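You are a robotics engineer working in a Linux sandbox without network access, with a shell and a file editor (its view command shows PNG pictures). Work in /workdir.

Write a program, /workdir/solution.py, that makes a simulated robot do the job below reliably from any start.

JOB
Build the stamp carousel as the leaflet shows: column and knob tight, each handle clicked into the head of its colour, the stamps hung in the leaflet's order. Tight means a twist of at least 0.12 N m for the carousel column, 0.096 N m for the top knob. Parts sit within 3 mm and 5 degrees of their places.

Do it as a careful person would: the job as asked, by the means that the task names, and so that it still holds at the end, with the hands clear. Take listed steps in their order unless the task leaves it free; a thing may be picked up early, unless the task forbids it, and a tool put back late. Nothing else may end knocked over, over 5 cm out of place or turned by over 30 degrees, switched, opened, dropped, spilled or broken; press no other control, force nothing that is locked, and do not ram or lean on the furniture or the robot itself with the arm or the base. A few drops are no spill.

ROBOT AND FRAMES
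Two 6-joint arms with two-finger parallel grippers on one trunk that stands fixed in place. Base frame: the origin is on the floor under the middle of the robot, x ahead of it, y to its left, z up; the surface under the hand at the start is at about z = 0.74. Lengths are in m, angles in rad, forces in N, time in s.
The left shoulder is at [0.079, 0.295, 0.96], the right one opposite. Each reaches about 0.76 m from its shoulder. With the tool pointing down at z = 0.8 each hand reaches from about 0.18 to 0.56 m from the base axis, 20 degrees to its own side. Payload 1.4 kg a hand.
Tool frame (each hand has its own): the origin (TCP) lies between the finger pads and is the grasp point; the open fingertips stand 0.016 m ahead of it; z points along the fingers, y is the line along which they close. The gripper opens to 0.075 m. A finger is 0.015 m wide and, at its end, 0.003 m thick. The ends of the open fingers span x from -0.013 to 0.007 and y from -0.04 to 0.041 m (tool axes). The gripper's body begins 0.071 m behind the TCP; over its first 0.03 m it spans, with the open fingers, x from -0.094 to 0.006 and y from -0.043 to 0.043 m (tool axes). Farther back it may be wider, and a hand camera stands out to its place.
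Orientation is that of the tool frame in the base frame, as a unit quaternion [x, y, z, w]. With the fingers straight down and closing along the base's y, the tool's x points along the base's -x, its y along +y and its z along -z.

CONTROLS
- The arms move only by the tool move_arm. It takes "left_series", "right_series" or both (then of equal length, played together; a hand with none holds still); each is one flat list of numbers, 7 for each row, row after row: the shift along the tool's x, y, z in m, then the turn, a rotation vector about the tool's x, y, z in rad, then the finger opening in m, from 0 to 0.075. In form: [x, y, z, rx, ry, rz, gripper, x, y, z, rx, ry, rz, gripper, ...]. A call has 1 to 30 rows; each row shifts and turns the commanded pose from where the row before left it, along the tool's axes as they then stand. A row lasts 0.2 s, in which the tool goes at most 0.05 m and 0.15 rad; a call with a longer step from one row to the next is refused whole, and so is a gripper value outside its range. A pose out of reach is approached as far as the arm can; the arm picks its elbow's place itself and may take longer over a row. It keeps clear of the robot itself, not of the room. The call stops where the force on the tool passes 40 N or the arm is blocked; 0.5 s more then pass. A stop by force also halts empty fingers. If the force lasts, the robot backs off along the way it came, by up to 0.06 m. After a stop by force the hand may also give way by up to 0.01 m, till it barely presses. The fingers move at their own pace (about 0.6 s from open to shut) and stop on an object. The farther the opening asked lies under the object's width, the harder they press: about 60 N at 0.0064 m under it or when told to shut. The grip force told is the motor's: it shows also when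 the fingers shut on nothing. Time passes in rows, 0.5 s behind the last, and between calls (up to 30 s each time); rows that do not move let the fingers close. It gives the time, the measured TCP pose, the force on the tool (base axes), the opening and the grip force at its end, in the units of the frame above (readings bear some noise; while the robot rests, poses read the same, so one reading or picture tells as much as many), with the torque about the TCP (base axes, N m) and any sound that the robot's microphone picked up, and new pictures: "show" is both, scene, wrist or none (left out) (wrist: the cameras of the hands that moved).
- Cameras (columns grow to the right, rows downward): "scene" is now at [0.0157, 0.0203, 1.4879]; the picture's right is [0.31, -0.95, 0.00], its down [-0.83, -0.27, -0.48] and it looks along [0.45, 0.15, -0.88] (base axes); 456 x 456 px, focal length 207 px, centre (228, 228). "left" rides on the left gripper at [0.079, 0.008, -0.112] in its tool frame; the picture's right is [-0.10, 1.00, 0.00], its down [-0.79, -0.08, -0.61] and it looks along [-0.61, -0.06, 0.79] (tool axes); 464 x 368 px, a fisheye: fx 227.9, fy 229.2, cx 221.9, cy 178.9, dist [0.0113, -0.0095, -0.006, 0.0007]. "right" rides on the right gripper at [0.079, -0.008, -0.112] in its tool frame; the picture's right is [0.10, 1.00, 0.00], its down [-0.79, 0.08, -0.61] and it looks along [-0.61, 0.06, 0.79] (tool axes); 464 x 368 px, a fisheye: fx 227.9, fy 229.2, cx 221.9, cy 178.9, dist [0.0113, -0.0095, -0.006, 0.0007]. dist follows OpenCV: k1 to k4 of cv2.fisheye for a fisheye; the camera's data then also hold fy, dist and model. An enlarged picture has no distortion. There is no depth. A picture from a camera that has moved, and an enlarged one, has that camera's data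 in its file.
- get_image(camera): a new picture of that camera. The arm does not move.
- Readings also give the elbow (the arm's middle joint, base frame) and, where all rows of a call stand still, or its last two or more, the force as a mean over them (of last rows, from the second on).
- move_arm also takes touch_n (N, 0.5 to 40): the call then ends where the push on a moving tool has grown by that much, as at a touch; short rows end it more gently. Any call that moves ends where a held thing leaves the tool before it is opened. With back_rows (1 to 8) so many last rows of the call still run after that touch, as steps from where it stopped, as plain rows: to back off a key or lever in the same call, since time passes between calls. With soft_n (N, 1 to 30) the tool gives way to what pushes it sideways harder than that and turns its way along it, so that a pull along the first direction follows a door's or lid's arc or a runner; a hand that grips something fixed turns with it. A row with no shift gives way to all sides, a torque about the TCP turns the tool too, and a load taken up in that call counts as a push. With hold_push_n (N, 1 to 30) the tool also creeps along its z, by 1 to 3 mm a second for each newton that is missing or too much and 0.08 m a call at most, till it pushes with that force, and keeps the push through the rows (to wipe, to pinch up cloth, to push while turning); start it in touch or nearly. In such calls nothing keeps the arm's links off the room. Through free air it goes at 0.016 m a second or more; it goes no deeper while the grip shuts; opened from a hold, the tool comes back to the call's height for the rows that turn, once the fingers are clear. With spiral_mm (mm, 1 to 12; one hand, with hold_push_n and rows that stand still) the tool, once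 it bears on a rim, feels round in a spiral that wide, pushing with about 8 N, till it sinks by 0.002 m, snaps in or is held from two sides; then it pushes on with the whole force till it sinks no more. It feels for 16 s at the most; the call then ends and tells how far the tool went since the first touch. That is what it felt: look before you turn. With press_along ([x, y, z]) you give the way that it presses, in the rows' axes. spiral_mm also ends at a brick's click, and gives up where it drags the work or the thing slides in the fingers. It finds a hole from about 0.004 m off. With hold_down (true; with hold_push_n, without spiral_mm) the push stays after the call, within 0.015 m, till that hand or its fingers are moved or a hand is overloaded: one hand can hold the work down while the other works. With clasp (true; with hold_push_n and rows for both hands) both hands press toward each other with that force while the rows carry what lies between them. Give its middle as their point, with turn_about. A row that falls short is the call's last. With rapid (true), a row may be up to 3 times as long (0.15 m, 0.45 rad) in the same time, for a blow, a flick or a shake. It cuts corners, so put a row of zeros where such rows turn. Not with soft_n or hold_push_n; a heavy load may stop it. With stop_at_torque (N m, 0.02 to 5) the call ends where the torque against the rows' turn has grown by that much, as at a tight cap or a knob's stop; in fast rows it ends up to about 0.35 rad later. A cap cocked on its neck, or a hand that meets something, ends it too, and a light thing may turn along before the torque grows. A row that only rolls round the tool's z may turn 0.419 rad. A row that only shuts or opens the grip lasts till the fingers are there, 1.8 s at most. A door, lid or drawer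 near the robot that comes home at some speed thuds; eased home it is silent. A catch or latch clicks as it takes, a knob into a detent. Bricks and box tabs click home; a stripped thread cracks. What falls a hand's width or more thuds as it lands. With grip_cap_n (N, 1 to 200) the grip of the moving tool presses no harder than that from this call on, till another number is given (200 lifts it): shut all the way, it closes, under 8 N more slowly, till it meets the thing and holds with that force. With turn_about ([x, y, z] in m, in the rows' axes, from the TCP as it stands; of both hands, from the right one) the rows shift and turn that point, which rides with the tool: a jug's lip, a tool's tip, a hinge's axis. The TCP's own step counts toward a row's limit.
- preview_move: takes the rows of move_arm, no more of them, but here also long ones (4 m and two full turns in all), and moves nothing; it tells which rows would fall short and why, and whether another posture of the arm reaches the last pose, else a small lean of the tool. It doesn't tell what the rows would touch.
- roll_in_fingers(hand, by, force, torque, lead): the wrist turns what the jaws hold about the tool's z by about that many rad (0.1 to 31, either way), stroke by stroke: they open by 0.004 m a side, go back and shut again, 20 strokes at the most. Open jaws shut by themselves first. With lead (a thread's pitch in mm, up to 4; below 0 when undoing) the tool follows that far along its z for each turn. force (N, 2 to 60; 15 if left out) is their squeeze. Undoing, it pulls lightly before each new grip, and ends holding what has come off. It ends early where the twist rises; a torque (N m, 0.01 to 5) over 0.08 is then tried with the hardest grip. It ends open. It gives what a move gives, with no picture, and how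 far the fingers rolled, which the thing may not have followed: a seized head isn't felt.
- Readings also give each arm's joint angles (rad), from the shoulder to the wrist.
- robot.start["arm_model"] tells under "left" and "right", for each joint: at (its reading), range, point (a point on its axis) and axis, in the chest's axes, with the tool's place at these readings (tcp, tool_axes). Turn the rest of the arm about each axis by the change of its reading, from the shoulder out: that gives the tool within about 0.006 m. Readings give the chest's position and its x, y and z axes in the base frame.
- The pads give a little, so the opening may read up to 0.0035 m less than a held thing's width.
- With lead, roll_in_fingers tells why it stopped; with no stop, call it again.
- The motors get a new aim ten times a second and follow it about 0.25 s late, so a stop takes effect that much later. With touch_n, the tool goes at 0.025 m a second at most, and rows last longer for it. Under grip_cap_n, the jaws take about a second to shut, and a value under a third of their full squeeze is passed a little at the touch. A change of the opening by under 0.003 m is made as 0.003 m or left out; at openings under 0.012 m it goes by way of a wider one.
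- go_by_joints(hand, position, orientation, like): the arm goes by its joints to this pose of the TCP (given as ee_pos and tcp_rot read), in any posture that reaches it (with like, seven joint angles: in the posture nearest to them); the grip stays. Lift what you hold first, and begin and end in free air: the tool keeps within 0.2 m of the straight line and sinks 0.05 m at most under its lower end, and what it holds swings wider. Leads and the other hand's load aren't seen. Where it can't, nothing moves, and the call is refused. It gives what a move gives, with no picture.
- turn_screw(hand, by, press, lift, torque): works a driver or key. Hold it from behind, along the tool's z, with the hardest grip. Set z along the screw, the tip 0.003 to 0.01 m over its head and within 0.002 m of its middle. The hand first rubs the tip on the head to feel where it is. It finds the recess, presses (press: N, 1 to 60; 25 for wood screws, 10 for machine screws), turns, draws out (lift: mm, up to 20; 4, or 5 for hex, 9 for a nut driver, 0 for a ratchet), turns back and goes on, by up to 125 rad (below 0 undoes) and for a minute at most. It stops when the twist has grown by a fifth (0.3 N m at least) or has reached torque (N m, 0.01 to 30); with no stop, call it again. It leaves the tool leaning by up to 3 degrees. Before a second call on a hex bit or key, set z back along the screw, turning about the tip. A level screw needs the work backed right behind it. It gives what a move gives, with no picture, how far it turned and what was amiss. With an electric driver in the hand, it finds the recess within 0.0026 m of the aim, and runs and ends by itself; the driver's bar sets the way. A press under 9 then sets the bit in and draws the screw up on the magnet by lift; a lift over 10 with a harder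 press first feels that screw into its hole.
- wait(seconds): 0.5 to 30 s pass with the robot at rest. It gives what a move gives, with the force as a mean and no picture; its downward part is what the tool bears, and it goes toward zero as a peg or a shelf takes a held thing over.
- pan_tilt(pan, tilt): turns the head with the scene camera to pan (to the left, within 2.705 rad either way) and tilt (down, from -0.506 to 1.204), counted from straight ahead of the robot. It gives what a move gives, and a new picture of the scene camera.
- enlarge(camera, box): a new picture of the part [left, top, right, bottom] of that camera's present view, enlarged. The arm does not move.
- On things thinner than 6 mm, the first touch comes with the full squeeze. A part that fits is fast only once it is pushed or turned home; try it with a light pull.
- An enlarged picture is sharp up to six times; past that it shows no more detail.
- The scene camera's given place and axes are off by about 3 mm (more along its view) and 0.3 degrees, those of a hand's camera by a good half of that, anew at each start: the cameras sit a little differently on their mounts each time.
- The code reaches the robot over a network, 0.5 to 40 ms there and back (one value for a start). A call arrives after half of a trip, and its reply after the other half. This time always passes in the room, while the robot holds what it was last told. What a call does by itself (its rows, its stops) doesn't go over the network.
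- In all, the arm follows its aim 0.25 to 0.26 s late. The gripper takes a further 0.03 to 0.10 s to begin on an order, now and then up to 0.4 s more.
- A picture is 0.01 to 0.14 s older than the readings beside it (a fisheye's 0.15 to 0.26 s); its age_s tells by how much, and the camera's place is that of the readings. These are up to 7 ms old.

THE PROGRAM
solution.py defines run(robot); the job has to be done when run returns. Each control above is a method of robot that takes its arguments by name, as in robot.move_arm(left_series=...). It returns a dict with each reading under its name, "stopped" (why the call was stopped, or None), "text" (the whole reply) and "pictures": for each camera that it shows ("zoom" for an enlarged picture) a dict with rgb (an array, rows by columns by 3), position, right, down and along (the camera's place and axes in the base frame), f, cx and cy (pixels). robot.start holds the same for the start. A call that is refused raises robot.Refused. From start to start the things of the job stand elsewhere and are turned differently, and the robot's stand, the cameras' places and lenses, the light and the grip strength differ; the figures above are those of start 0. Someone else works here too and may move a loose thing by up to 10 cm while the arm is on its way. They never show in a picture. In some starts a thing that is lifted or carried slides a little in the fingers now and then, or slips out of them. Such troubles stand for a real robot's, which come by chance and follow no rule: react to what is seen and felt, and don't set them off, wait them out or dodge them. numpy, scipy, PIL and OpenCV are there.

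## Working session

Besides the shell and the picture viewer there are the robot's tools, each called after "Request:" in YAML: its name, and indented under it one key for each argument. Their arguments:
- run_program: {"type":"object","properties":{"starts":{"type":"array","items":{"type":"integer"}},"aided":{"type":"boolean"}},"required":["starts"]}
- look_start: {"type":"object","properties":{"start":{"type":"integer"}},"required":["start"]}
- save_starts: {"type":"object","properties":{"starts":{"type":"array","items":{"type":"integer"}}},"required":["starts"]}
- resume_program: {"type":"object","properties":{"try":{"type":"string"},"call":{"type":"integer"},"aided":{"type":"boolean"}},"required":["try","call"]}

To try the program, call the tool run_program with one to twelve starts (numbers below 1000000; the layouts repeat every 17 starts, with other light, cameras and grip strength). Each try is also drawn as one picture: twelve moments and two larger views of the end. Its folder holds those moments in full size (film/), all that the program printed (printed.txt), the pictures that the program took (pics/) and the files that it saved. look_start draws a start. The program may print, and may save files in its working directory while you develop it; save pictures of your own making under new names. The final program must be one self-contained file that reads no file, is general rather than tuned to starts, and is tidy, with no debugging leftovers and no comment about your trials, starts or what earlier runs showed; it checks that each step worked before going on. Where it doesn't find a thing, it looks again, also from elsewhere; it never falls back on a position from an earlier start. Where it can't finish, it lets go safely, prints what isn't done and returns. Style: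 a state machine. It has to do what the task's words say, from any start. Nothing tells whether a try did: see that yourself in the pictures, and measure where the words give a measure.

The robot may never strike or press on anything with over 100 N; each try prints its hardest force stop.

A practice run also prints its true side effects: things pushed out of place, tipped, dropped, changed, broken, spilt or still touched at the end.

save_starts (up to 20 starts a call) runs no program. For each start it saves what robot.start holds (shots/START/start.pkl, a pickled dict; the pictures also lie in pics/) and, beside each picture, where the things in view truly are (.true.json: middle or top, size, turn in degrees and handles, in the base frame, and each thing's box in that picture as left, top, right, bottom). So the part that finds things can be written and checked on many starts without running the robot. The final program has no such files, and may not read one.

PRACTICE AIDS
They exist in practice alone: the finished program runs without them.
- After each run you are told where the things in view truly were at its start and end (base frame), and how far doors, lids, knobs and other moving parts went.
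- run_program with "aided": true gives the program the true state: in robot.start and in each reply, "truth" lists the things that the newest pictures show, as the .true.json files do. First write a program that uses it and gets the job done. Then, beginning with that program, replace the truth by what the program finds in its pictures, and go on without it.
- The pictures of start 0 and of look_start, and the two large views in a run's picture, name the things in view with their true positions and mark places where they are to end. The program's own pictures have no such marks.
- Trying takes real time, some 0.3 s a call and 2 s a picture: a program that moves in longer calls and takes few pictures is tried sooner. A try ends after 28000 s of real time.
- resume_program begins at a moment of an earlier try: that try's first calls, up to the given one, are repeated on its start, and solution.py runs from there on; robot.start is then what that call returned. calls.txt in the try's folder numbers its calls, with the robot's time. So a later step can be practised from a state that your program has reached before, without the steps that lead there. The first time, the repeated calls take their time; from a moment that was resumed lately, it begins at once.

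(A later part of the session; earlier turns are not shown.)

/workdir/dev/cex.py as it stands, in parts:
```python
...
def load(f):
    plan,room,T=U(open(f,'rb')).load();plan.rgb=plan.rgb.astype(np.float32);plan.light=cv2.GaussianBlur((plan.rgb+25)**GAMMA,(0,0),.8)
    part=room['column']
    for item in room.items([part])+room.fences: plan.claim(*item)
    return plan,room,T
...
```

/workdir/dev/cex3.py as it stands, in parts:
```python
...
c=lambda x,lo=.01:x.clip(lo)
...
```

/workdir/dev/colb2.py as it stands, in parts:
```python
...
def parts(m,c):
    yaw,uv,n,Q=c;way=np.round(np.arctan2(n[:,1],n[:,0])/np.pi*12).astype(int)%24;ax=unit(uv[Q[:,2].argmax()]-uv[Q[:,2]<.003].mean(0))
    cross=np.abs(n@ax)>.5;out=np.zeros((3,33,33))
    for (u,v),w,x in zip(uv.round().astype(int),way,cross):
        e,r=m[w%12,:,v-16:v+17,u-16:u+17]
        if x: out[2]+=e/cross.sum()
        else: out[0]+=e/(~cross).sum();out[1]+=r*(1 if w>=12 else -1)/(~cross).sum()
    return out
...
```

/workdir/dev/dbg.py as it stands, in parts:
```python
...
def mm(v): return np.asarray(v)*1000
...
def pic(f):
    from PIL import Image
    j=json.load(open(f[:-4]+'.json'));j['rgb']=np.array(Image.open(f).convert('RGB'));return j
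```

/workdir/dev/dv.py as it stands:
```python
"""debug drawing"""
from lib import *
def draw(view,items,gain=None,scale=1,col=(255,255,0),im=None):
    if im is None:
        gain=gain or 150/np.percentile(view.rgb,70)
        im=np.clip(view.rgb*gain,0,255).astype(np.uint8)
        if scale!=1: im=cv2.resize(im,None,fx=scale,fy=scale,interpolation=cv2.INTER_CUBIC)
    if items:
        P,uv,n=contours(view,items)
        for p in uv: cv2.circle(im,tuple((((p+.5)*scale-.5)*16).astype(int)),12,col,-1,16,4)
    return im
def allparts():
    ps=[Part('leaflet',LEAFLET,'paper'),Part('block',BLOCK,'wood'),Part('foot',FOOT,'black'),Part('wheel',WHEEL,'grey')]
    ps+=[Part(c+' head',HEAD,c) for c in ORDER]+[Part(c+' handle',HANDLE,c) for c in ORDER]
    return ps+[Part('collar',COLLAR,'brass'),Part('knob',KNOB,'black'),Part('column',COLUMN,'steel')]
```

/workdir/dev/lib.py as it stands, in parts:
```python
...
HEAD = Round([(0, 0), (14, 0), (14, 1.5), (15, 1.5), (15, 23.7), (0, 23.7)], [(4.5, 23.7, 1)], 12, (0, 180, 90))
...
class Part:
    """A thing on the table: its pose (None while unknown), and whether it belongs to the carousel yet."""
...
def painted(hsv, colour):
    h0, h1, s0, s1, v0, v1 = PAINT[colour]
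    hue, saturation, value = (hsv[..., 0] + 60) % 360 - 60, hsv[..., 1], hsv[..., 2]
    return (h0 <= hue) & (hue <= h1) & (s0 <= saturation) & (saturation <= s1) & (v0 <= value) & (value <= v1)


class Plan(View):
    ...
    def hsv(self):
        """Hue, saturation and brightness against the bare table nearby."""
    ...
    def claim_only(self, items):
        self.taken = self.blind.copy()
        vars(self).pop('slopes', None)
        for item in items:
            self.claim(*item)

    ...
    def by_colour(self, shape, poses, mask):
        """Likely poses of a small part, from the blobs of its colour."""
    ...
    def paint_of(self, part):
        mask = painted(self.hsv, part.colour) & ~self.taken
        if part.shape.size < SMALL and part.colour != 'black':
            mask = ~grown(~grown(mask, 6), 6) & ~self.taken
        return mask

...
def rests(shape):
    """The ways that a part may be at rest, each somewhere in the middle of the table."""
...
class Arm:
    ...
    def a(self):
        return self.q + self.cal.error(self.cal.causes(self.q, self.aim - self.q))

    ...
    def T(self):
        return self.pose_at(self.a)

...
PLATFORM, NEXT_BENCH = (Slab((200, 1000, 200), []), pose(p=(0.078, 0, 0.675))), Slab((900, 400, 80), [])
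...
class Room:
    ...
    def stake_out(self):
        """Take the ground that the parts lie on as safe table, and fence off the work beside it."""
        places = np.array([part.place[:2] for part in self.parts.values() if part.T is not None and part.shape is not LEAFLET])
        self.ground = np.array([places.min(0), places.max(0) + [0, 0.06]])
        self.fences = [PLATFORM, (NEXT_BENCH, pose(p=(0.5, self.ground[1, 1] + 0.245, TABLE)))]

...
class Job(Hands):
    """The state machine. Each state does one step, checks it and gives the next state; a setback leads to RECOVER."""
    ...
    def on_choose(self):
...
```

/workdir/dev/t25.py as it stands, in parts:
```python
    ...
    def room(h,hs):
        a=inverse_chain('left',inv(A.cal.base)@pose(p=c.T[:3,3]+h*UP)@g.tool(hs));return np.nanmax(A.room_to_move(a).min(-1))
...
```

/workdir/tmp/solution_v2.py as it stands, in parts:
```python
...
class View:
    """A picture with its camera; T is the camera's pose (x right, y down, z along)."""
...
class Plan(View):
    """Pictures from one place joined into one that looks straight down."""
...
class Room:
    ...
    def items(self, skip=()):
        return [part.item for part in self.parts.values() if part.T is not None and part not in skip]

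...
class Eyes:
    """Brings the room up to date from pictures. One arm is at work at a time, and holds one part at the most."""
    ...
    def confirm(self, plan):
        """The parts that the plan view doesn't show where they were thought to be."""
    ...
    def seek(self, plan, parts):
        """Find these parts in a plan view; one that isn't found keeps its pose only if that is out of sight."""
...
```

```bash
cd /workdir && cat dev/dbg.py; cat dev/fake.py
```

```text
"""experiment harness: call counting, checkpoints at every state, tracing, overlays"""
from lib import *
import lib,pickle,time,os,io,sys,hashlib,traceback,json,re
from dv import draw
np.set_printoptions(precision=1,suppress=True,linewidth=190)
SH={n:getattr(lib,n) for n in dir(lib) if n.isupper() and isinstance(getattr(lib,n),(Round,Slab))}
T0=time.time()
LOGF=[None]
def log(*a):
    if LOGF[0] is None: LOGF[0]=open('log.txt','w')
    print(*a,file=LOGF[0],flush=True)
SEEN=set()
class Rob:
    def __init__(s,r,n=0): s.r,s.n,s.start,s.Refused=r,n,r.start,r.Refused;s.truth=r.start.get('truth');s.clock=r.start.get('clock',0);s.last=r.start
    def __getattr__(s,k):
        def f(**kw):
            s.n+=1;rep=getattr(s.r,k)(**kw);s.clock=rep.get('clock',s.clock);s.last=rep
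            if rep.get('truth'): s.truth=rep['truth']
            if rep.get('pictures') and os.path.isdir('pics'):
                new=set(os.listdir('pics'))-SEEN;SEEN.update(new);open('pics.txt','a').write('%d %s\n'%(s.n,' '.join(sorted(x for x in new if x.endswith('png')))))
            if rep.get('heard'): log('  [%d] heard: %s'%(s.n,rep['heard']))
            if 'out of reach' in rep.get('text',''): log('  [%d] STOPPED REACH: %s'%(s.n,rep['text'][:300]))
            if rep.get('stopped'): log('  [%d] STOPPED: %s'%(s.n,rep['stopped']))
            return rep
        return f
def key(rep): return hashlib.md5(repr([rep.get(k) for k in ('clock','left_ee_pos','right_ee_pos','left_wrist_force','right_wrist_force')]).encode()).hexdigest()[:12]
class Pk(pickle.Pickler):
    def persistent_id(s,o):
        if isinstance(o,Rob): return 'robot'
        if isinstance(o,(Round,Slab)):
            for n,v in SH.items():
                if v is o: return n
def save(H):
    os.makedirs('ck',exist_ok=True)
    keep=[A.reply for A in H.arms]
    for A in H.arms: A.reply={**{k:v for k,v in A.reply.items() if k!='truth'},'pictures':{}}
    p='ck/%d.pkl'%H.robot.n
    if not os.path.exists(p):
        with open(p,'wb') as f: Pk(f).dump((H.robot.n,H))
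    for A,r in zip(H.arms,keep): A.reply=r
def ck(run,n,robot=None):
    R=Rob(robot,n) if robot else None
    class U(pickle.Unpickler):
        def persistent_load(s,k): return R if k=='robot' else SH[k]
    J=U(open('/workdir/runs/%s/ck/%d.pkl'%(run,n),'rb')).load()[1];J.room.__dict__.setdefault('shunned',[]);return J
def snap(H,view,tag,items=None):
    if not SNAP[0]: return
    c=time.process_time()
    im=draw(view,H.others() if items is None else items,scale=1.5 if view.size[0]<600 else 1)
    cv2.putText(im,'%d %s'%(H.robot.n,tag),(5,22),0,.7,(0,255,0),2)
    k=0
    while os.path.exists('v/%04d_%d.jpg'%(H.robot.n,k)): k+=1
    os.makedirs('v',exist_ok=True);cv2.imwrite('v/%04d_%d.jpg'%(H.robot.n,k),im[...,::-1],[1,88])
def mm(v): return np.asarray(v)*1000
def diff(A,B,about=(0,0,0)): return np.r_[carry(A,about)-carry(B,about),rotvec(A[:3,:3]@B[:3,:3].T)]*1000
SNAP=[1];VERB=[1]
def wrap(C,name):
    def deco(f):
        f0=getattr(C,name)
        setattr(C,name,lambda *a,**k:f(f0,*a,**k))
    return deco
def trace():
    @wrap(Eyes,'sight')
    def _(f,self,part,views,*a,**k):
        T=part.T;r=f(self,part,views,*a,**k);log('  [%d] sight %s %.2f'%(self.robot.n,part.name,r),diff(part.T,T,part.shape.bulb)[[0,1,2,5]])
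        if not isinstance(views[-1],Plan): snap(self,views[-1],'sight %s %.2f'%(part.name,r))
        return r
    @wrap(Eyes,'check_hold')
    def _(f,self,views,*a,**k):
        h=self.hold
        try: r=f(self,views,*a,**k)
        except Setback: snap(self,views[-1],'hold FAIL');raise
        log('  [%d] hold %.2f'%(self.robot.n,r),diff(self.hold,h,self.grasp.height*UP));snap(self,views[-1],'hold %.2f'%r)
        return r
    @wrap(lib,'locate')
    def _(f,view,*a):
        r=f(view,*a);log('  [%d] locate(%d) %.2f'%(CUR[0].robot.n,a[-1],r[0]),diff(r[2],view.T,(0,0,.15)));return r
    @wrap(Eyes,'seek')
    def _(f,self,plan,parts):
        parts=list(parts);old={p:p.T for p in parts};f(self,plan,parts)
        if len(parts)<19:
            for p in parts: log('  [%d] sought %s:'%(self.robot.n,p.name),None if p.T is None else (mm(p.place),'tilt %.0f'%np.degrees(slant(p.T)),None if old[p] is None else 'moved %.1f'%mm(apart(p.shape,p.T,old[p]))))
        snap(self,plan,'plan')
    @wrap(Eyes,'confirm')
    def _(f,self,plan):
        old={p:p.T for p in self.room.parts.values()};r=f(self,plan)
        for p,T in old.items():
            if T is not None and p.T is not None and not p.built and apart(p.shape,p.T,T)>.001: log('  [%d] confirm moved %s'%(self.robot.n,p.name),diff(p.T,T,p.shape.bulb)[[0,1,2,5]])
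        return r
    @wrap(Eyes,'follow_carousel')
    def _(f,self,plan):
        f(self,plan);w=self.room['wheel']
        if self.room.hung(): log('  [%d] wheel tilt %.0f stamps'%(self.robot.n,mm(slant(w.T))),*[mm(carry(inv(hanging(w,self.first_slot+ORDER.index(p.colour))),p.T[:3,3])) for p in self.room.hung()])
    @wrap(Hands,'lower')
    def _(f,self,base,height,*a,**k):
        Q=self.arm.T@self.hold;r=f(self,base,height,*a,**k);P=self.arm.T@self.hold
        v=unit(flat(Q[:3,3]-self.arm.camera[:3,3]));d=Q[:3,3]-base.T[:3,3]
        log('  [%d] lower %.1f %s ->'%(self.robot.n,height*1e3,a),mm(P[:3,3]-base.T[:3,3]),mm(P[:2,2]),'from',mm([d@v,np.cross(v,d)[2],d[2]]),mm(Q[:2,2]));return r
    @wrap(Hands,'twist')
    def _(f,self,base,to,*a,**k):
        r=f(self,base,to,*a,**k);P=self.arm.T@self.hold
        log('  [%d] twist %.2f -> %.2f Nm'%(self.robot.n,to,r),mm(P[:3,3]-base.T[:3,3]),'open %.1f'%mm(self.arm.opening));return r
    @wrap(Hands,'take')
    def _(f,self,part,g,h=None):
        log('  [%d] take %s %s grip %d lean %.0f merit %.2f at'%(self.robot.n,part.name,g.arm.side,g.grip,np.degrees(g.lean),self.room.rate(g,part,part.T).max()),mm(part.place),'SKEW' if g.skew else '')
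        try: f(self,part,g,h)
        finally: log('  [%d] took: opening %.1f (width %.1f)'%(self.robot.n,mm(g.arm.opening),mm(g.width)))
    @wrap(Hands,'put')
    def _(f,self,goal,*a,**k):
        log('  [%d] put %s at'%(self.robot.n,self.held.name),mm(carry(goal,self.held.shape.bulb)));f(self,goal,*a,**k)
    @wrap(Arm,'settle')
    def _(f,self,T,about,*a,**k):
        n=self.robot.n;r=f(self,T,about,*a,**k);log('  [%d] settle(%d)'%(self.robot.n,self.robot.n-n),diff(self.T,T,about));return r
    @wrap(Arm,'follow')
    def _(f,self,path,*a,**k):
        r=f(self,path,*a,**k)
        open('moves.txt','a').write('%d %s %.1f rows %d a %s short %s pull %s %s\n'%(self.robot.n,self.side[0],self.robot.clock,len(path),np.round(self.a,2).tolist(),mm(r[0]),mm(self.aim-self.q),k.get('force','')));return r
    @wrap(Job,'step')
    def _(f,self):
        CUR[0]=self
        if self.state is not State.CHOOSE:
            log('== [%d] %s %s  robot %.0f s, real %.0f s'%(self.robot.n,self.state.name,self.undone()[:1],self.robot.clock,time.time()-T0))
        save(self)
        if self.state is State.CHOOSE and self.robot.truth: open('truth.jsonl','a').write(json.dumps([self.robot.n,self.robot.truth],default=lambda o:o.tolist())+'\n')
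        if STOP[0] and STOP[0](self): raise Stop()
        return f(self)
    def pr(*a):
        log('!! [%d]'%CUR[0].robot.n,*a);print('[%d]'%CUR[0].robot.n,*a)
        e=sys.exc_info()[1]
        if e is not None and not isinstance(e,Setback): log(traceback.format_exc());print(traceback.format_exc()[-500:])
    lib.print=pr
class Stop(Exception): pass
CUR=[None];STOP=[None]
def drive(robot,stop=None,prepare=None,at=None):
    trace();STOP[0]=stop
    J=ck(*at,robot) if at else Job(Rob(robot))
    log('started',time.strftime('%H:%M:%S'))
    CUR[0]=J
    if prepare: prepare(J)
    try: J.run()
    except Stop: print('stopped at',J.robot.n,J.state.name)
    except Exception: log(traceback.format_exc());print(traceback.format_exc()[-600:])
    print('calls %d robot %.0f s real %.0f s'%(J.robot.n,J.robot.clock,time.time()-T0));log('END real %.0f'%(time.time()-T0))
    return J
def pic(f):
    from PIL import Image
    j=json.load(open(f[:-4]+'.json'));j['rgb']=np.array(Image.open(f).convert('RGB'));return j
"""offline kinematic run of the job: perfect execution, no pictures"""
from lib import *
import lib,pickle,sys,time
from dv import *
np.set_printoptions(precision=2,suppress=True,linewidth=200)
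class Ref(Exception): pass
class FR:
    Refused=Ref
    def __init__(s,st): s.start=st
    def go_by_joints(s,**k): raise Ref()
class FA(Arm):
    def follow(self,path,grip=None,force=(0,0,0),dwell=2,**o):
        path=np.array(path);assert not np.isnan(path).any()
        self._a=path[-1];self.grip=self.grip if grip is None else grip;self.opening=self.grip or self.opening
        if force[2]<-10: self.clicked=True
        return np.zeros(6),np.zeros(6)
    a=property(lambda s:s._a)
    def set_grip(self,o,**k): self.grip=o;self.opening=o or self.job.grasp.width-.0015
    def settle(self,*a,**k): return True
class FJ(Job):
    def __init__(s,k):
        st=pickle.load(open('/workdir/shots/%d/start.pkl'%k,'rb'));lib.Arm=FA;super().__init__(FR(st));s.k=k;s.log=[];s.worst=0
        C=pickle.load(open('/workdir/tmp/cal_%d.pkl'%k,'rb'))
        for A in s.arms:
            A._a=PARKED[A.side];A.job=s;x=Calibration.USUAL.copy();o=C[A.side][1];x[:6]=o[:6];x[12:18]=o[12:18];A.cal.use(x);A.cal.sightings=[1]
        for n,T in pickle.load(open('/workdir/tmp/map_%d.pkl'%k,'rb')): s.room[n].T=T
    def survey(s):
        s.use(None)
        if DRAW: frames.append(picture(s))
    def look(s,*a): s.others()
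    def enlarged(s,*a): pass
    def sight(s,*a): return 1
    def check_hold(s,*a): return 1
    def lower(s,base,h,f=0.):
        rest={'column':.027,'wheel':.095,'collar':.119,'knob':.1383}.get(s.held.name,0)
        if s.held.name=='knob' and f==1.: rest=0
        return super().lower(base,max(h,rest),f)+max(h,rest)-h
    def screw(s,base,*a):
        s.twist(base,1.85);s.twist(base,-1.85)
    def take(s,part,g,h=None):
        m=s.room.rate(g,part,part.T).max();s.log.append('%s[%s%d %d %.1f'%(short(part.name),g.arm.side[0].upper(),g.grip,round(np.degrees(g.lean)),m));s.worst=min(s.worst,m);super().take(part,g,h)
    def spun(s,goal,way=RISE):
        m=s.room.rate(s.grasp,s.held,goal,way).max();s.worst=min(s.worst,m)
        s.log[-1]+=' %.1f]%s'%(m,{'put':'>%.0f,%.0f'%tuple(goal[:2,3]*100),'enter':'IN','hang':'HANG'}[sys._getframe(1).f_code.co_name]);return super().spun(goal,way)
    def drag(s,part,g,h,site):
        d=norm(flat(site-part.place));super().drag(part,g,h,site);s.log[-1]+=']drag%.0f'%(d*100)
def short(n):
    w=n.split();return n if len(w)==1 else w[0][0]+{'head':'H','handle':'h','stamp':'S'}[w[1]]
COLS=dict(red=(220,0,0),orange=(255,130,0),yellow=(220,200,0),green=(0,160,0),blue=(0,80,255),purple=(150,0,200),brass=(150,120,0),wood=(200,170,120),black=(0,0,0),grey=(120,120,120),steel=(0,170,170),paper=(220,220,220))
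def picture(J):
    im=np.full((330,480,3),255,np.uint8);f=lambda P:np.stack([(0.6-P[...,1])*500,(0.8-P[...,0])*500],-1).astype(np.int32)
    for p in sorted([p for p in J.room.parts.values() if p.T is not None],key=lambda p:p.T[2,3]):
        for b in p.shape.blocks(): cv2.fillConvexPoly(im,cv2.convexHull(f(carry(p.T,b))),COLS[p.colour])
    if J.room.ground is not None: cv2.rectangle(im,*map(tuple,f(J.room.ground)),(0,0,0))
    if J.site is not None: cv2.circle(im,tuple(f(J.site)),40,(255,0,0))
    cv2.putText(im,'%d: %s'%(J.k,J.log[-1] if J.log else ''),(5,20),0,.6,(0,0,0),2);return im
DRAW=1;frames=[]
if __name__=='__main__':
    for k in map(int,sys.argv[1:]):
        t=time.time();J=FJ(k);J.MOST_SETBACKS=2;J.MOST_STEPS=130;frames.clear();J.run()
        print('##',k,'%.0fs'%(time.time()-t),'site',J.site,'n',len(J.log),'worst %.1f'%J.worst,'\n  ',' '.join(J.log),flush=True)
        pickle.dump(frames,open('/workdir/tmp/fr_%d.pkl'%k,'wb'))
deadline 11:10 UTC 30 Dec
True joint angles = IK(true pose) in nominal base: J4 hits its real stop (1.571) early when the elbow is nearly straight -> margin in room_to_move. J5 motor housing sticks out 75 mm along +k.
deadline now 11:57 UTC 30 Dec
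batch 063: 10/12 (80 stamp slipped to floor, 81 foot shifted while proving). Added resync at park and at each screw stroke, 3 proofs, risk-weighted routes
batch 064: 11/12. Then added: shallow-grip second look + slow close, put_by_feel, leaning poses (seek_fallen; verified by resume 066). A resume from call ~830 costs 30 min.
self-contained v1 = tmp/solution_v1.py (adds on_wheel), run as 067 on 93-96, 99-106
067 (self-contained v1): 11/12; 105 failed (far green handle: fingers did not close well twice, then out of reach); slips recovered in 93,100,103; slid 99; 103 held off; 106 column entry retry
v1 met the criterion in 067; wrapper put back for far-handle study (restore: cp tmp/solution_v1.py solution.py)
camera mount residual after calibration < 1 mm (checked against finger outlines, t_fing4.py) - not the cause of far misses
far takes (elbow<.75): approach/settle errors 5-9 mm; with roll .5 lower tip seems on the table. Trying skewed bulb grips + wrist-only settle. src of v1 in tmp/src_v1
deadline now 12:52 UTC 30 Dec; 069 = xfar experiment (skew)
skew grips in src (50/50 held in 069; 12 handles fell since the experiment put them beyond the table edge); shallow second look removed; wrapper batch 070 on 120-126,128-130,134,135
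```

```bash
cd /workdir && cat dev/src/45_hands.py
```

```text
# ---------------------------------------------------------------- taking and putting

PARKED = {'left': np.array([0.55, -0.1, 1.75, 1.35, 0, 0]), 'right': np.array([-0.55, -0.1, 1.75, 1.35, 0, 0])}

# Tool poses to look from: x, y (for the left arm), z, heading, lean and sideways lean.
FIRST_LOOKS = ((0.36, 0.3, 0.9, 0, 0, 0), (0.36, 0.15, 0.87, 1.0, 0, 0.3), (0.4, 0.02, 0.9, -1.1, 0.1, -0.2),
               (0.33, 0.12, 0.88, -0.3, -0.25, 0.45), (0.42, 0.12, 0.89, 0, 0.75, 0), (0.38, 0.2, 0.86, -1.3, 0.4, 0))
SECOND_LOOKS = ((0.46, 0.4, 0.95, -1.4, 0, 0), (0.42, 0.12, 0.96, 0.3, 0, 0), (0.47, 0.2, 0.95, -1.2, 0, 0))

# Where a hole is felt for, along the line of sight and across it. A part that misses tends to slide away from the camera.
FEELING = np.array([(0, 0), (-2, 0), (-0.5, 0), (-4, 0), (2, 0), (-1, 1), (-1, -1), (4, 0)]) / 1000

# The force in N with which a part is borne; the foot is only lightened, to slide easily.
WEIGHTS = {COLUMN: 1.8, WHEEL: 1.2, FOOT: 8.0}


class Hands(Eyes):
    """The skills of which the job is made."""

    def __init__(self, robot):
        super().__init__(robot)
        self.heading, self.aloft, self.way_out = None, False, []

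    def use(self, arm):
        """Make this the arm at work. The other is parked."""
        for other in self.arms:
            if other is not arm and np.abs(other.a - PARKED[other.side]).max() > 0.15:
                known = self.room.ground is not None
                other.move(other.paced(self.room.route(other, PARKED[other.side], other.grip) if known else [PARKED[other.side]]))
                other.reset_aim()
        self.arm = arm

    def travel(self, tool, opening=None):
        arm = self.arm
        arm.cal.use(arm.cal.x)
        goal = arm.joints_for(tool, 0.0)
        if np.isnan(goal).any():
            raise Setback('a pose is out of reach of the %s arm' % arm.side)
        self.way_out = []
        if self.held:
            corners = self.room.route(arm, goal, arm.opening, [skin_balls(self.held.shape, self.hold)], [self.held])
            arm.move(arm.paced(corners, 0.022, 0.1))
        else:
            arm.move(arm.paced(self.room.route(arm, goal, opening or arm.grip)), opening)

    def viewpoints(self, arm, looks):
        """Go to each of these poses that is free, in turn."""
        self.use(arm)
        s = 1 if arm.side == 'left' else -1
        for x, y, z, heading, lean, aside in looks:
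            out = np.arctan2(s * y - SHOULDER[arm.side][1], x - SHOULDER[arm.side][0])
            tool = pose(rot(s * aside * bearing(out)) @ tool_axes(out + s * heading, lean), (x, s * y, z))
            if not np.isnan(arm.joints_for(tool)).any() and self.room.gap(tool[None], hand_balls(0.075))[0] > 0.025:
                self.travel(tool, 0.075)
                yield

    def calibrate(self, arm):
        for _ in self.viewpoints(arm, FIRST_LOOKS):
            self.look((40, 40, 20, 20, 12)[min(len(arm.cal.sightings), 4)])

    def survey(self):
        """Bring the whole room up to date with the head's camera."""
        self.use(None)
        plan = self.plan_view(View(self.robot.pan_tilt(pan=0.15, tilt=0.95)['pictures']['scene']))
        self.seek(plan, self.confirm(plan))
        self.seek_fallen(plan)

    def scout(self):
        """Look for the missing parts with the hands' cameras."""
        for arm in self.arms:
            for _ in self.viewpoints(arm, SECOND_LOOKS):
                self.seek(self.plan_view(self.look()), self.room.missing())
                if not self.room.missing():
                    return

    def take(self, part, grasp, heading=None):
        """Close the fingers on a part, after a look at it from close by."""
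        arm, planned = grasp.arm, part.T
        self.use(arm)
        if heading is None:
            heading = self.room.rate(grasp, part, planned).argmax()
        G, self.grasp = grasp.tool(HEADINGS[heading]), grasp
        self.travel(backed(planned @ G, grasp.back), grasp.opening)
        if self.sight(part, [self.look()]) < (0.4 if part.shape is COLUMN else 0.55):
            part.misses.append(planned)
            raise Setback('the %s is not where it was' % part.name)
        if apart(part.shape, part.T, planned) > 0.004 and self.room.rate(grasp, part, part.T)[heading] < -4:
            raise Setback('the %s lies otherwise than was thought' % part.name)
        tool, tips = part.T @ G, 0.012 * UP
        self.way_out = [backed(tool, grasp.back)]
        above = backed(tool, grasp.back - 0.025)
        arm.move(arm.line(above))
        arm.settle(above, tips)
        arm.move(arm.line(tool, step=0.004), least=1)
        arm.settle(tool, tips)
        if norm(carry(arm.T, tips) - carry(tool, tips)) > 0.0035:
            raise Setback('the hand is held off the %s' % part.name)
        arm.set_grip(0.0, grip_cap_n=200)
        if abs(arm.opening + 0.0015 - grasp.width) > 0.003:
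            if arm.opening < 0.002:
                part.misses.append(part.T)
                part.built = part.shape is FOOT
            raise Setback('the fingers did not close well on the %s' % part.name)
        self.held, self.heading, self.hold = part, heading, inv(arm.T) @ part.T
        at, axis = carry(self.hold, grasp.height * UP), self.hold[:3, 2]
        self.hold = moved(self.hold, np.r_[0, -at[1], 0, swing(axis, unit(axis * [1, bool(grasp.skew), 1]))], at)
        part.misses = []

    def pick(self, part, grasp):
        if self.held is not part:
            self.take(part, grasp)
        arm = self.arm
        arm.weight, self.aloft = WEIGHTS.get(part.shape, 0.0), True
        arm.move(arm.line(shifted(arm.T, RISE), step=0.005), least=1)
        self.way_out = []

    def release(self, T=None):
        """Let go of the held part, which is then at T, and draw the hand back."""
        arm, part = self.arm, self.held
        arm.weight = 0.0
        arm.follow([arm.a], dwell=1)
        part.T = arm.T @ self.hold if T is None else T
        self.held, self.aloft, self.way_out = None, False, [backed(arm.T, self.grasp.back)]
        arm.set_grip(self.grasp.opening, grip_cap_n=200)
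        arm.move(arm.line(self.way_out[0], partly=True), least=1)
        self.way_out = []

    def spun(self, goal, way=RISE):
        """The goal for the held part, turned about its own axis as suits the arm best."""
        merit = self.room.rate(self.grasp, self.held, goal, way)
        if merit.max() == -np.inf:
            raise Setback('the %s cannot be put there' % self.held.name)
        return goal @ pose(rot(UP * (HEADINGS[merit.argmax()] - HEADINGS[self.heading])))

    def carry_to(self, T):
        """Bring the held part to the pose T and look at it there."""
        self.travel(T @ inv(self.hold))
        self.way_out = [self.arm.T]
        return self.look()

    def has_slid(self):
        """Whether the part sits in the fingers too far from how it was taken for a fine fit."""
        return apart(self.held.shape, self.hold, inv(self.grasp.tool(HEADINGS[self.heading]))) > 0.012

    def has_lost(self):
        """Whether the fingers are no longer on the place where they took the part that they carry."""
        return self.held and self.aloft and self.arm.opening < self.grasp.width - 0.007

    def put(self, goal):
        """Set the held part down on the table."""
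        part, arm, goal = self.held, self.arm, self.spun(goal)
        self.check_hold([self.carry_to(shifted(goal, RISE))])
        if self.has_slid():
            goal = shifted(part.T, (TABLE - part.shape.lowest(part.T)) * UP)
        arm.follow(arm.line(shifted(goal, -0.001 * UP) @ inv(self.hold), step=0.004))
        self.release(part.shape.laid(arm.T @ self.hold))
        if self.sight(part, [self.look()]) < (0.4 if part.shape is COLUMN else 0.55):
            part.T = None
            raise Setback('the %s did not stay where it was put' % part.name)

    def put_by_feel(self):
        """Lower whatever is still in the fingers till it bears on something, and let go of it there."""
        arm, part = self.arm, self.held
        for _ in range(25):
            goal = shifted(arm.T, -0.012 * UP)
            if arm.opening < 0.002 or self.room.gap(goal[None], hand_balls(self.grasp.opening), [part])[0] < 0.001:
                break
            arm.follow(arm.line(goal, step=0.004, partly=True))
            if arm.T[2, 3] - goal[2, 3] > 0.006:
                break
        self.release()
        part.T = None

    def drag(self, part, grasp, heading, site):
        """Slide a heavy part over the table."""
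        self.take(part, grasp, heading)
        arm, start, way = self.arm, self.arm.T, flat(site - part.place)
        arm.weight = WEIGHTS[part.shape]
        arm.follow([arm.a])
        for share in np.linspace(0, 1, int(norm(way) / 0.03) + 2)[1:]:
            arm.move(arm.line(shifted(start, share * way + 0.001 * UP), step=0.004), least=1, force=2 * unit(way))
        self.release(pose(p=flat(carry(arm.T @ self.hold, self.grasp.height * UP)) + TABLE * UP))
        self.sight(part, [self.look()])

    def height_on(self, base):
        return carry(inv(base.T) @ self.arm.T, self.hold[:3, 3])[2]

    def lower(self, base, height, force=0.0):
        """Move the held part along the axis of another to a height on it, and tell how far over that it stays."""
        arm, now = self.arm, self.arm.T @ self.hold
        goal = turned(now, swing(now[:3, 2], base.T[:3, 2]), now[:3, 3])
        goal[:3, 3] = carry(base.T, height * UP)
        arm.follow(arm.line(goal @ inv(self.hold), self.hold[:3, 3], 0.0025), force=-force * UP)
        return self.height_on(base) - height

    def aim_at(self, base, height):
        """Correct the held part and the part under it, unless the wheel hides that, by a close-up of where they will meet."""
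        part, view, box = self.held, self.look(), 0.022 * SQUARE
        views = [view, self.enlarged(view, np.vstack([part.place + box, carry(base.T, (height - 0.02) * UP) + box]))]
        self.check_hold(views)
        if self.has_slid():
            raise Setback('the %s has slid in the fingers' % part.name)
        if part.shape is not WHEEL and self.sight(base, views) < 0.5:
            base.misses.append(base.T)
            raise Setback('the %s is not where it was' % base.name)
        base.misses = []

    def enter(self, base, clear, mouth, seat, depth=0.004):
        """Bring the held part over another, which it clears, meets and sits on at these heights, and find the way in."""
        arm = self.arm
        self.travel(self.spun(base.T @ pose(p=seat * UP), (clear - seat) * UP) @ pose(p=(clear - seat) * UP) @ inv(self.hold))
        self.way_out = [arm.T]
        for attempt, (along, across) in enumerate(FEELING):
            if attempt % 2 == 0:
                if attempt:
                    self.lower(base, mouth + 0.005)
                self.aim_at(base, clear)
            self.lower(base, mouth + 0.005)
            sight = flat(unit(carry(base.T, mouth * UP) - arm.camera[:3, 3]))
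            aside = along * sight + across * np.cross(UP, unit(sight))
            there = arm.take_aim(self.hold[:3, 3], carry(base.T, (mouth - 0.001) * UP) + aside)
            arm.follow(np.linspace(arm.a, there, 4)[1:])
            if self.lower(base, mouth - depth, 1.0) < depth / 2:
                self.aloft = False
                return
            if 0.001 < self.height_on(base) - mouth < 0.0045:
                self.rehold(base, mouth)
        raise Setback('the %s does not go onto the %s' % (self.held.name, base.name))

    def twist(self, base, to, pitch=0.0, force=0.0):
        """Turn the hand about the axis of a part till the wrist is at an angle; gives the torque that it met."""
        arm, now = self.arm, self.arm.T @ self.hold
        by = arm.cal.x[Calibration.OFFSET][5] + to - arm.a[5]
        turns = np.linspace(0, by, int(abs(by) / 0.13) + 2)[1:, None]
        start = turned(now, swing(now[:3, 2], UP), now[:3, 3])
        poses = pose(rot(turns * UP) @ start[:3, :3], flat(base.place) + (now[2, 3] + pitch * turns / (2 * np.pi)) * UP)
        path = arm.joints_for(poses @ inv(self.hold), 0.0)
        if np.isnan(path).any():
            raise Setback('the hand cannot turn round the %s' % base.name)
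        return np.sign(by) * arm.follow(path, force=-force * UP)[0][5] * STIFFNESS[5] / 1.15

    def rehold(self, base, height):
        """Take it as known that the held part is at this height on another."""
        self.hold = inv(self.arm.T) @ shifted(self.arm.T @ self.hold, (height - self.height_on(base)) * UP)

    def engage(self, base, start, pitch):
        """Press the held part down till it bears on the start of its thread, and turn it in before it is first let go."""
        if not any(self.lower(base, start - beyond, 3.0) > beyond / 2 for beyond in (0.003, 0.008, 0.016)):
            self.held.built = False
            raise Setback('the %s meets no thread' % self.held.name)
        self.rehold(base, start)
        self.twist(base, -1.85, pitch, 2.0)

    def screw(self, base, seat, pitch, turns, squeeze, torque):
        """Turn the held part clockwise, stroke by stroke, till it withstands a torque at two more angles of the wrist.

        The fingers squeeze only so hard that they slip before anything is strained."""
        arm, hold, proofs, strokes = self.arm, self.hold, 0, int(1.7 * turns) + 2
        for stroke in range(strokes + 16):
            start, *stops = ((1.85, 0.9, 0.0, -0.9, -1.85), (-1.0, -1.3), (0.2, -0.1))[proofs]
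            height, self.hold, arm.weight = max(self.height_on(base), seat), hold, 0.0
            arm.set_grip(self.grasp.opening + 0.002, grip_cap_n=200)
            arm.reset_aim()
            self.twist(base, start)
            self.lower(base, height)
            arm.set_grip(0.0, grip_cap_n=min(squeeze * 1.2 ** max(stroke - strokes - proofs, 0), 200))
            if arm.opening < self.grasp.width - 0.005:
                raise Setback('the %s is no longer between the fingers' % self.held.name)
            self.rehold(base, height)
            for stop in stops:
                tight = self.twist(base, stop, pitch, 2.0) > torque
                if tight and proofs == 2:
                    return
                if norm(flat(carry(arm.T @ self.hold, self.grasp.height * UP) - base.place)) > 0.008:
                    raise Setback('the foot has shifted under the %s' % self.held.name)
                if tight:
                    break
            proofs = proofs + 1 if tight else 0
        raise Setback('the %s does not get tight' % self.held.name)

    def hang(self, wheel, slot):
        """Slide the held stamp's neck into a slot of the wheel."""
        arm, stamp = self.arm, self.held
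        spin = inv(hanging(wheel, slot)) @ self.spun(hanging(wheel, slot), way_off(wheel, slot))

        def tool_at(out, up):
            return hanging(wheel, slot, out, up) @ spin @ inv(self.hold)

        self.travel(tool_at(0.1, 0.011))
        self.way_out = [arm.T]
        self.look()
        for _ in range(4):
            arm.move(arm.line(tool_at(0.089, 0.011)))
            view = self.look()
            if self.sight(wheel, [view]) < 0.5:
                raise Setback('the wheel is not where it was')
            self.check_hold([view, self.enlarged(view, stamp.place - 0.03 * UP + 0.03 * SQUARE)])
            if self.has_slid():
                raise Setback('the %s has slid in the fingers' % stamp.name)
            neck = carry(self.hold, 0.04 * UP)
            arm.move(arm.line(tool_at(0.084, 0.011), step=0.003), least=1)
            arm.settle(tool_at(0.084, 0.011), neck)
            arm.follow(arm.line(tool_at(HANG, 0.008), step=0.002))
            if carry(inv(hanging(wheel, slot)) @ arm.T, neck)[0] < 0.006:
                self.way_out.insert(0, arm.T)
                return
        raise Setback('the %s does not go into its slot' % stamp.name)

    def seat(self, wheel, slot):
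        """Lower the ball of the held stamp, whose neck is in a slot, onto its place on the wheel."""
        arm, stamp, neck = self.arm, self.held, carry(self.hold, 0.04 * UP)
        rest = seated(arm.T @ self.hold, hanging(wheel, slot), 0.0)
        over = shifted(rest, 0.005 * UP) @ inv(self.hold)
        arm.follow(arm.line(over, step=0.002))
        arm.settle(over, neck)
        arm.follow(arm.line(shifted(over, -0.006 * UP), step=0.002))
        stamp.built = True
        self.release(shifted(rest, flat(carry(arm.T, neck) - carry(rest, 0.04 * UP))))

    def put_aside(self, allowed):
        """Set the held part down at a free place."""
        part = self.held
        self.grasp = Grasp(self.arm, part.shape, self.grasp.grip, np.arctan2(-self.hold[0, 2], -self.hold[2, 2]), skew=self.grasp.skew)
        places = [(merit - 2 * (k > 0), T) for k, tilt in enumerate(part.shape.tilts)
                  for merit, T in self.room.places(part, tilt, lambda: self.room.rate(self.grasp, part, part.T.copy()).max(), allowed)]
        if not places:
            raise Setback('no place to set the %s down' % part.name)
        self.put(best_first(places)[0][1])

    def get_clear(self, allowed):
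        """After a setback: back out of whatever the hand was doing, and set down what it still holds."""
        arm = self.arm
        if self.has_lost():
            self.put_by_feel()
        elif self.held and not self.aloft:
            self.release()
        elif not self.held and self.way_out:
            arm.set_grip(self.grasp.opening)
        while self.way_out:
            arm.follow(arm.line(self.way_out.pop(0), partly=True))
        if self.held:
            with suppress(Setback):
                self.put_aside(allowed)
        if self.held:
            self.put_by_feel()
```

```bash
cd /workdir && cp -r dev/src tmp/src_v2 && cat > dev/t30.py <<'E'
from dbg import *
import glob
d='/workdir/runs/071_start140/pics/'
views=[View(pic(d+'008_scene.png'))]+[View(pic(d+'%03d_zoom.png'%k)) for k in range(9,18)]
plan=Plan(views)
class R: start=pickle.load(open('/workdir/shots/4/start.pkl','rb'));Refused=Exception
E=Eyes(R())
E.seek(plan,E.confirm(plan))
for p in E.room.parts.values(): print(p.name,None if p.T is None else mm(p.place))
im=draw(plan,E.room.items(),scale=1)
cv2.imwrite('/workdir/tmp/p140.png',im[...,::-1])
pickle.dump(plan,open('/workdir/tmp/plan140.pkl','wb'))
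E
cd dev && python3 t30.py
```

```text
leaflet [624.6 109.2 869.6]
block [ 445.7 -117.3  748. ]
foot [384.3 119.2 740. ]
wheel [296.3 308.4 740. ]
red head [ 666.1 -233.   752. ]
orange head [ 346.6 -133.4  752. ]
yellow head [ 421.6 -249.5  752. ]
green head [474.5  20.1 752. ]
blue head None
purple head [270.4 -87.  752. ]
red handle [281.1  14.  753.6]
orange handle [ 276.  -203.3  753.6]
yellow handle [337.3  36.5 753.6]
green handle [410.1   8.4 753.6]
blue handle [ 485.3 -237.2  753.6]
purple handle [ 556.7 -178.2  753.6]
collar [255.  146.5 745.5]
knob [240.4  94.  758. ]
column [449.7 275.6 751.6]
```

View /workdir/tmp/p140.png

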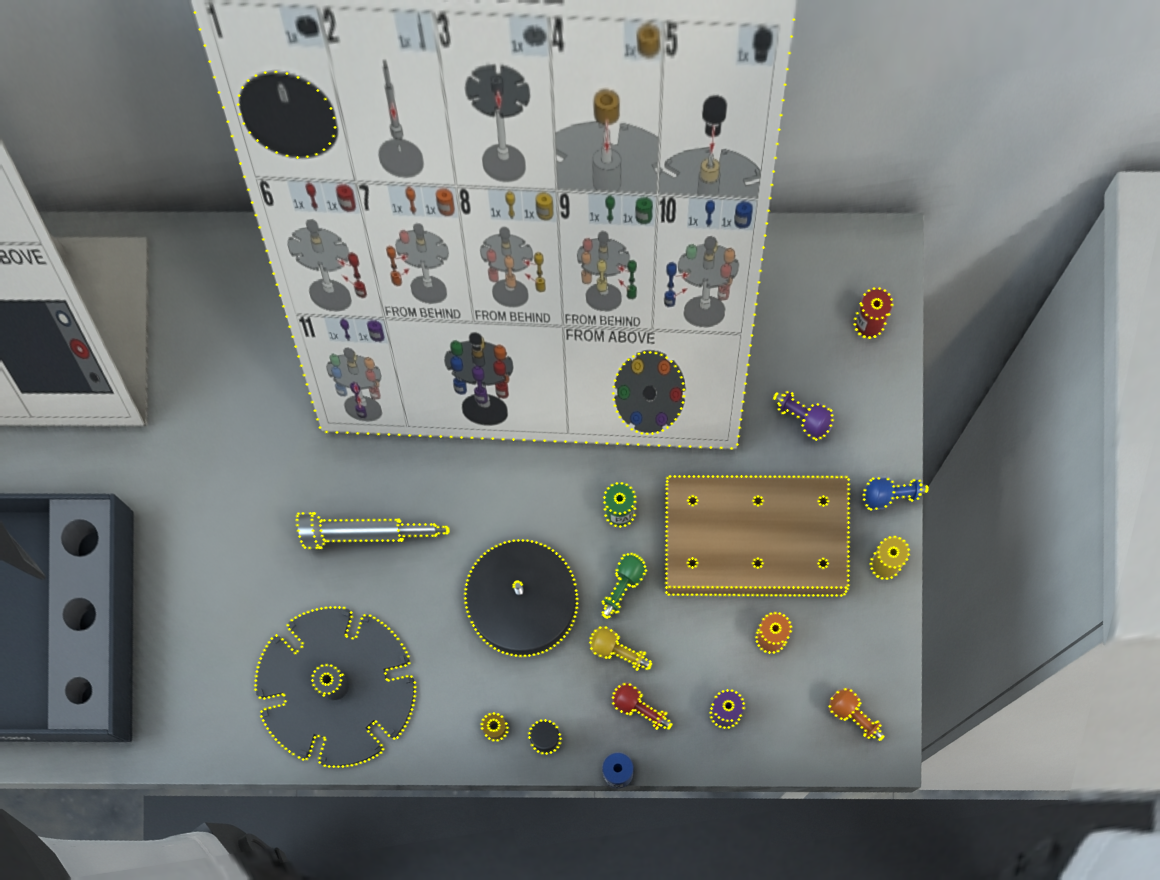

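```bash
cd /workdir/dev && cat > t31.py <<'E'
from dbg import *
plan=pickle.load(open('/workdir/tmp/plan140.pkl','rb'))
part=Part('blue head',HEAD,'blue')
plan.claim_only([PLATFORM])
m0=painted(plan.hsv,'blue');m=plan.paint_of(part)
im=plan.rgb.astype(np.uint8).copy();a=im.copy();a[m0]=(255,0,255);b=im.copy();b[m]=(255,0,255);c=im.copy();c[plan.taken]=(0,255,0)
out=np.vstack([x[640:880] for x in (a,b,c)])
cv2.imwrite('/workdir/tmp/p140b.png',out[...,::-1])
print(plan.hsv[765,610],plan.hsv[820,610],plan.hsv[790,610])
print([(m,mm(T[:3,3])) for m,T in plan.by_colour(HEAD,rests(HEAD),m)][:5])
E
python3 t31.py
```

```text
[220.2   0.7   1. ] [212.4   0.2   0.5] [203.6   0.1   0.5]
[(np.float64(0.4896374858558711), array([ 480.5, -235.5,  740. ])), (np.float64(0.4316313280021305), array([ 480.7, -235.6,  763.7])), (np.float64(0.3911232262946884), array([ 490.6, -238.5,  755. ])), (np.float64(0.38093163911315514), array([ 494.4, -238. ,  755. ])), (np.float64(0.4029195550381113), array([ 493.6, -235.6,  755. ]))]
```

View /workdir/tmp/p140b.png

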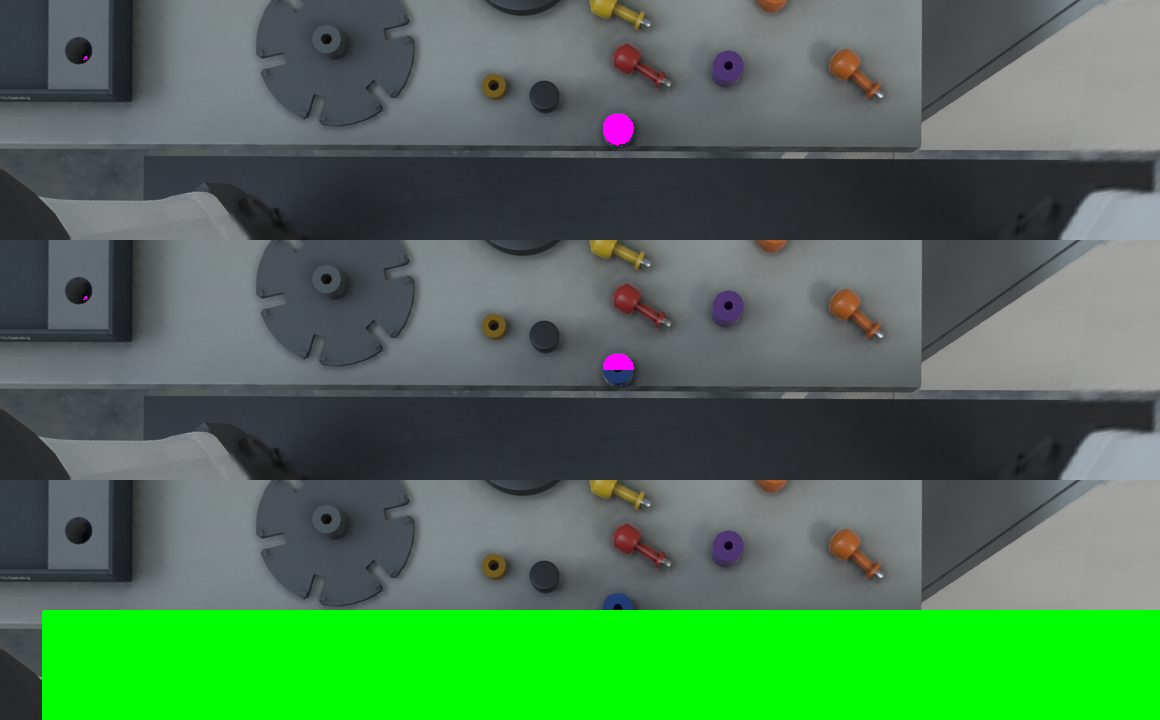

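```bash
cd /workdir/dev && nproc; free -g | head -2; grep -n "loose()\|fences\|PLATFORM\|NEXT_BENCH" src/*.py | cut -c1-210; cat > t32.py <<'E'
from dbg import *
plan=pickle.load(open('/workdir/tmp/plan140.pkl','rb'))
class R: start=pickle.load(open('/workdir/shots/4/start.pkl','rb'));Refused=Exception
J=Job(R())
J.seek(plan,J.confirm(plan));J.room.stake_out()
try: J.on_choose()
except Exception: print(traceback.format_exc()[-900:])
E
python3 t32.py; ls /workdir/runs | wc -l; ls /workdir/runs | cut -d_ -f1 | uniq -c | tail -22 | tr '\n' ' '
```

```text
2
               total        used        free      shared  buff/cache   available
Mem:               3           0           3           0           0           3
src/35_planning.py:6:PLATFORM, NEXT_BENCH = (Slab((200, 1000, 200), []), pose(p=(0.078, 0, 0.675))), Slab((900, 400, 80), [])
src/35_planning.py:91:        self.fences, self.ground, self.shunned = [PLATFORM], None, []
src/35_planning.py:126:        self.fences = [PLATFORM, (NEXT_BENCH, pose(p=(0.5, self.ground[1, 1] + 0.245, TABLE)))]
src/35_planning.py:131:        self.fences.append(item)
src/35_planning.py:133:        self.fences.pop()
src/35_planning.py:150:        room = np.minimum(np.minimum(self.inland(P) + 0.01, 0.1), self.space(P, self.items([part]) + self.fences)) * allowed(P)
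src/35_planning.py:180:        for shape, T in self.items(skip) + self.fences:
src/40_eyes.py:100:        plan.claim_only(room.items(parts) + room.fences)
src/40_eyes.py:117:                plan.claim_only([other.item for other in room.loose() if other.T is not None] + room.fences)
src/50_job.py:73:        for part in room.loose():
src/50_job.py:83:                 0.13 - room.space(P, [room['leaflet'].item, *room.fences]),
src/50_job.py:101:        for part in room.loose():
Traceback (most recent call last):
  File "/workdir/dev/t32.py", line 6, in <module>
    try: J.on_choose()
         ~~~~~~~~~~~^^
  File "/workdir/dev/lib.py", line 2177, in on_choose
    self.site = P[np.argmin(self.site_costs(P) + 0.3 * (np.arange(len(P)) > 0))]
                            ~~~~~~~~~~~~~~~^^^
  File "/workdir/dev/lib.py", line 2041, in site_costs
    way = np.min([norm(flat(P + t * (foot - P) - end)) for t in np.linspace(0, 1, 9) for end in carry(part.T, part.shape.ends)], 0)
                                                                                                ~~~~~^^^^^^^^^^^^^^^^^^^^^^^^^
  File "/workdir/dev/lib.py", line 59, in carry
    return np.asarray(P) @ T[:3, :3].T + T[:3, 3]
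                           ~^^^^^^^^
TypeError: 'NoneType' object is not subscriptable

198
      6 050       1 051      12 052       1 053       1 054       1 055      12 056      12 057      12 058       1 059       1 060       1 061       1 062      12 063      12 064       1 065       1 066      12 067       2 068       6 069      12 070      12 071 
```

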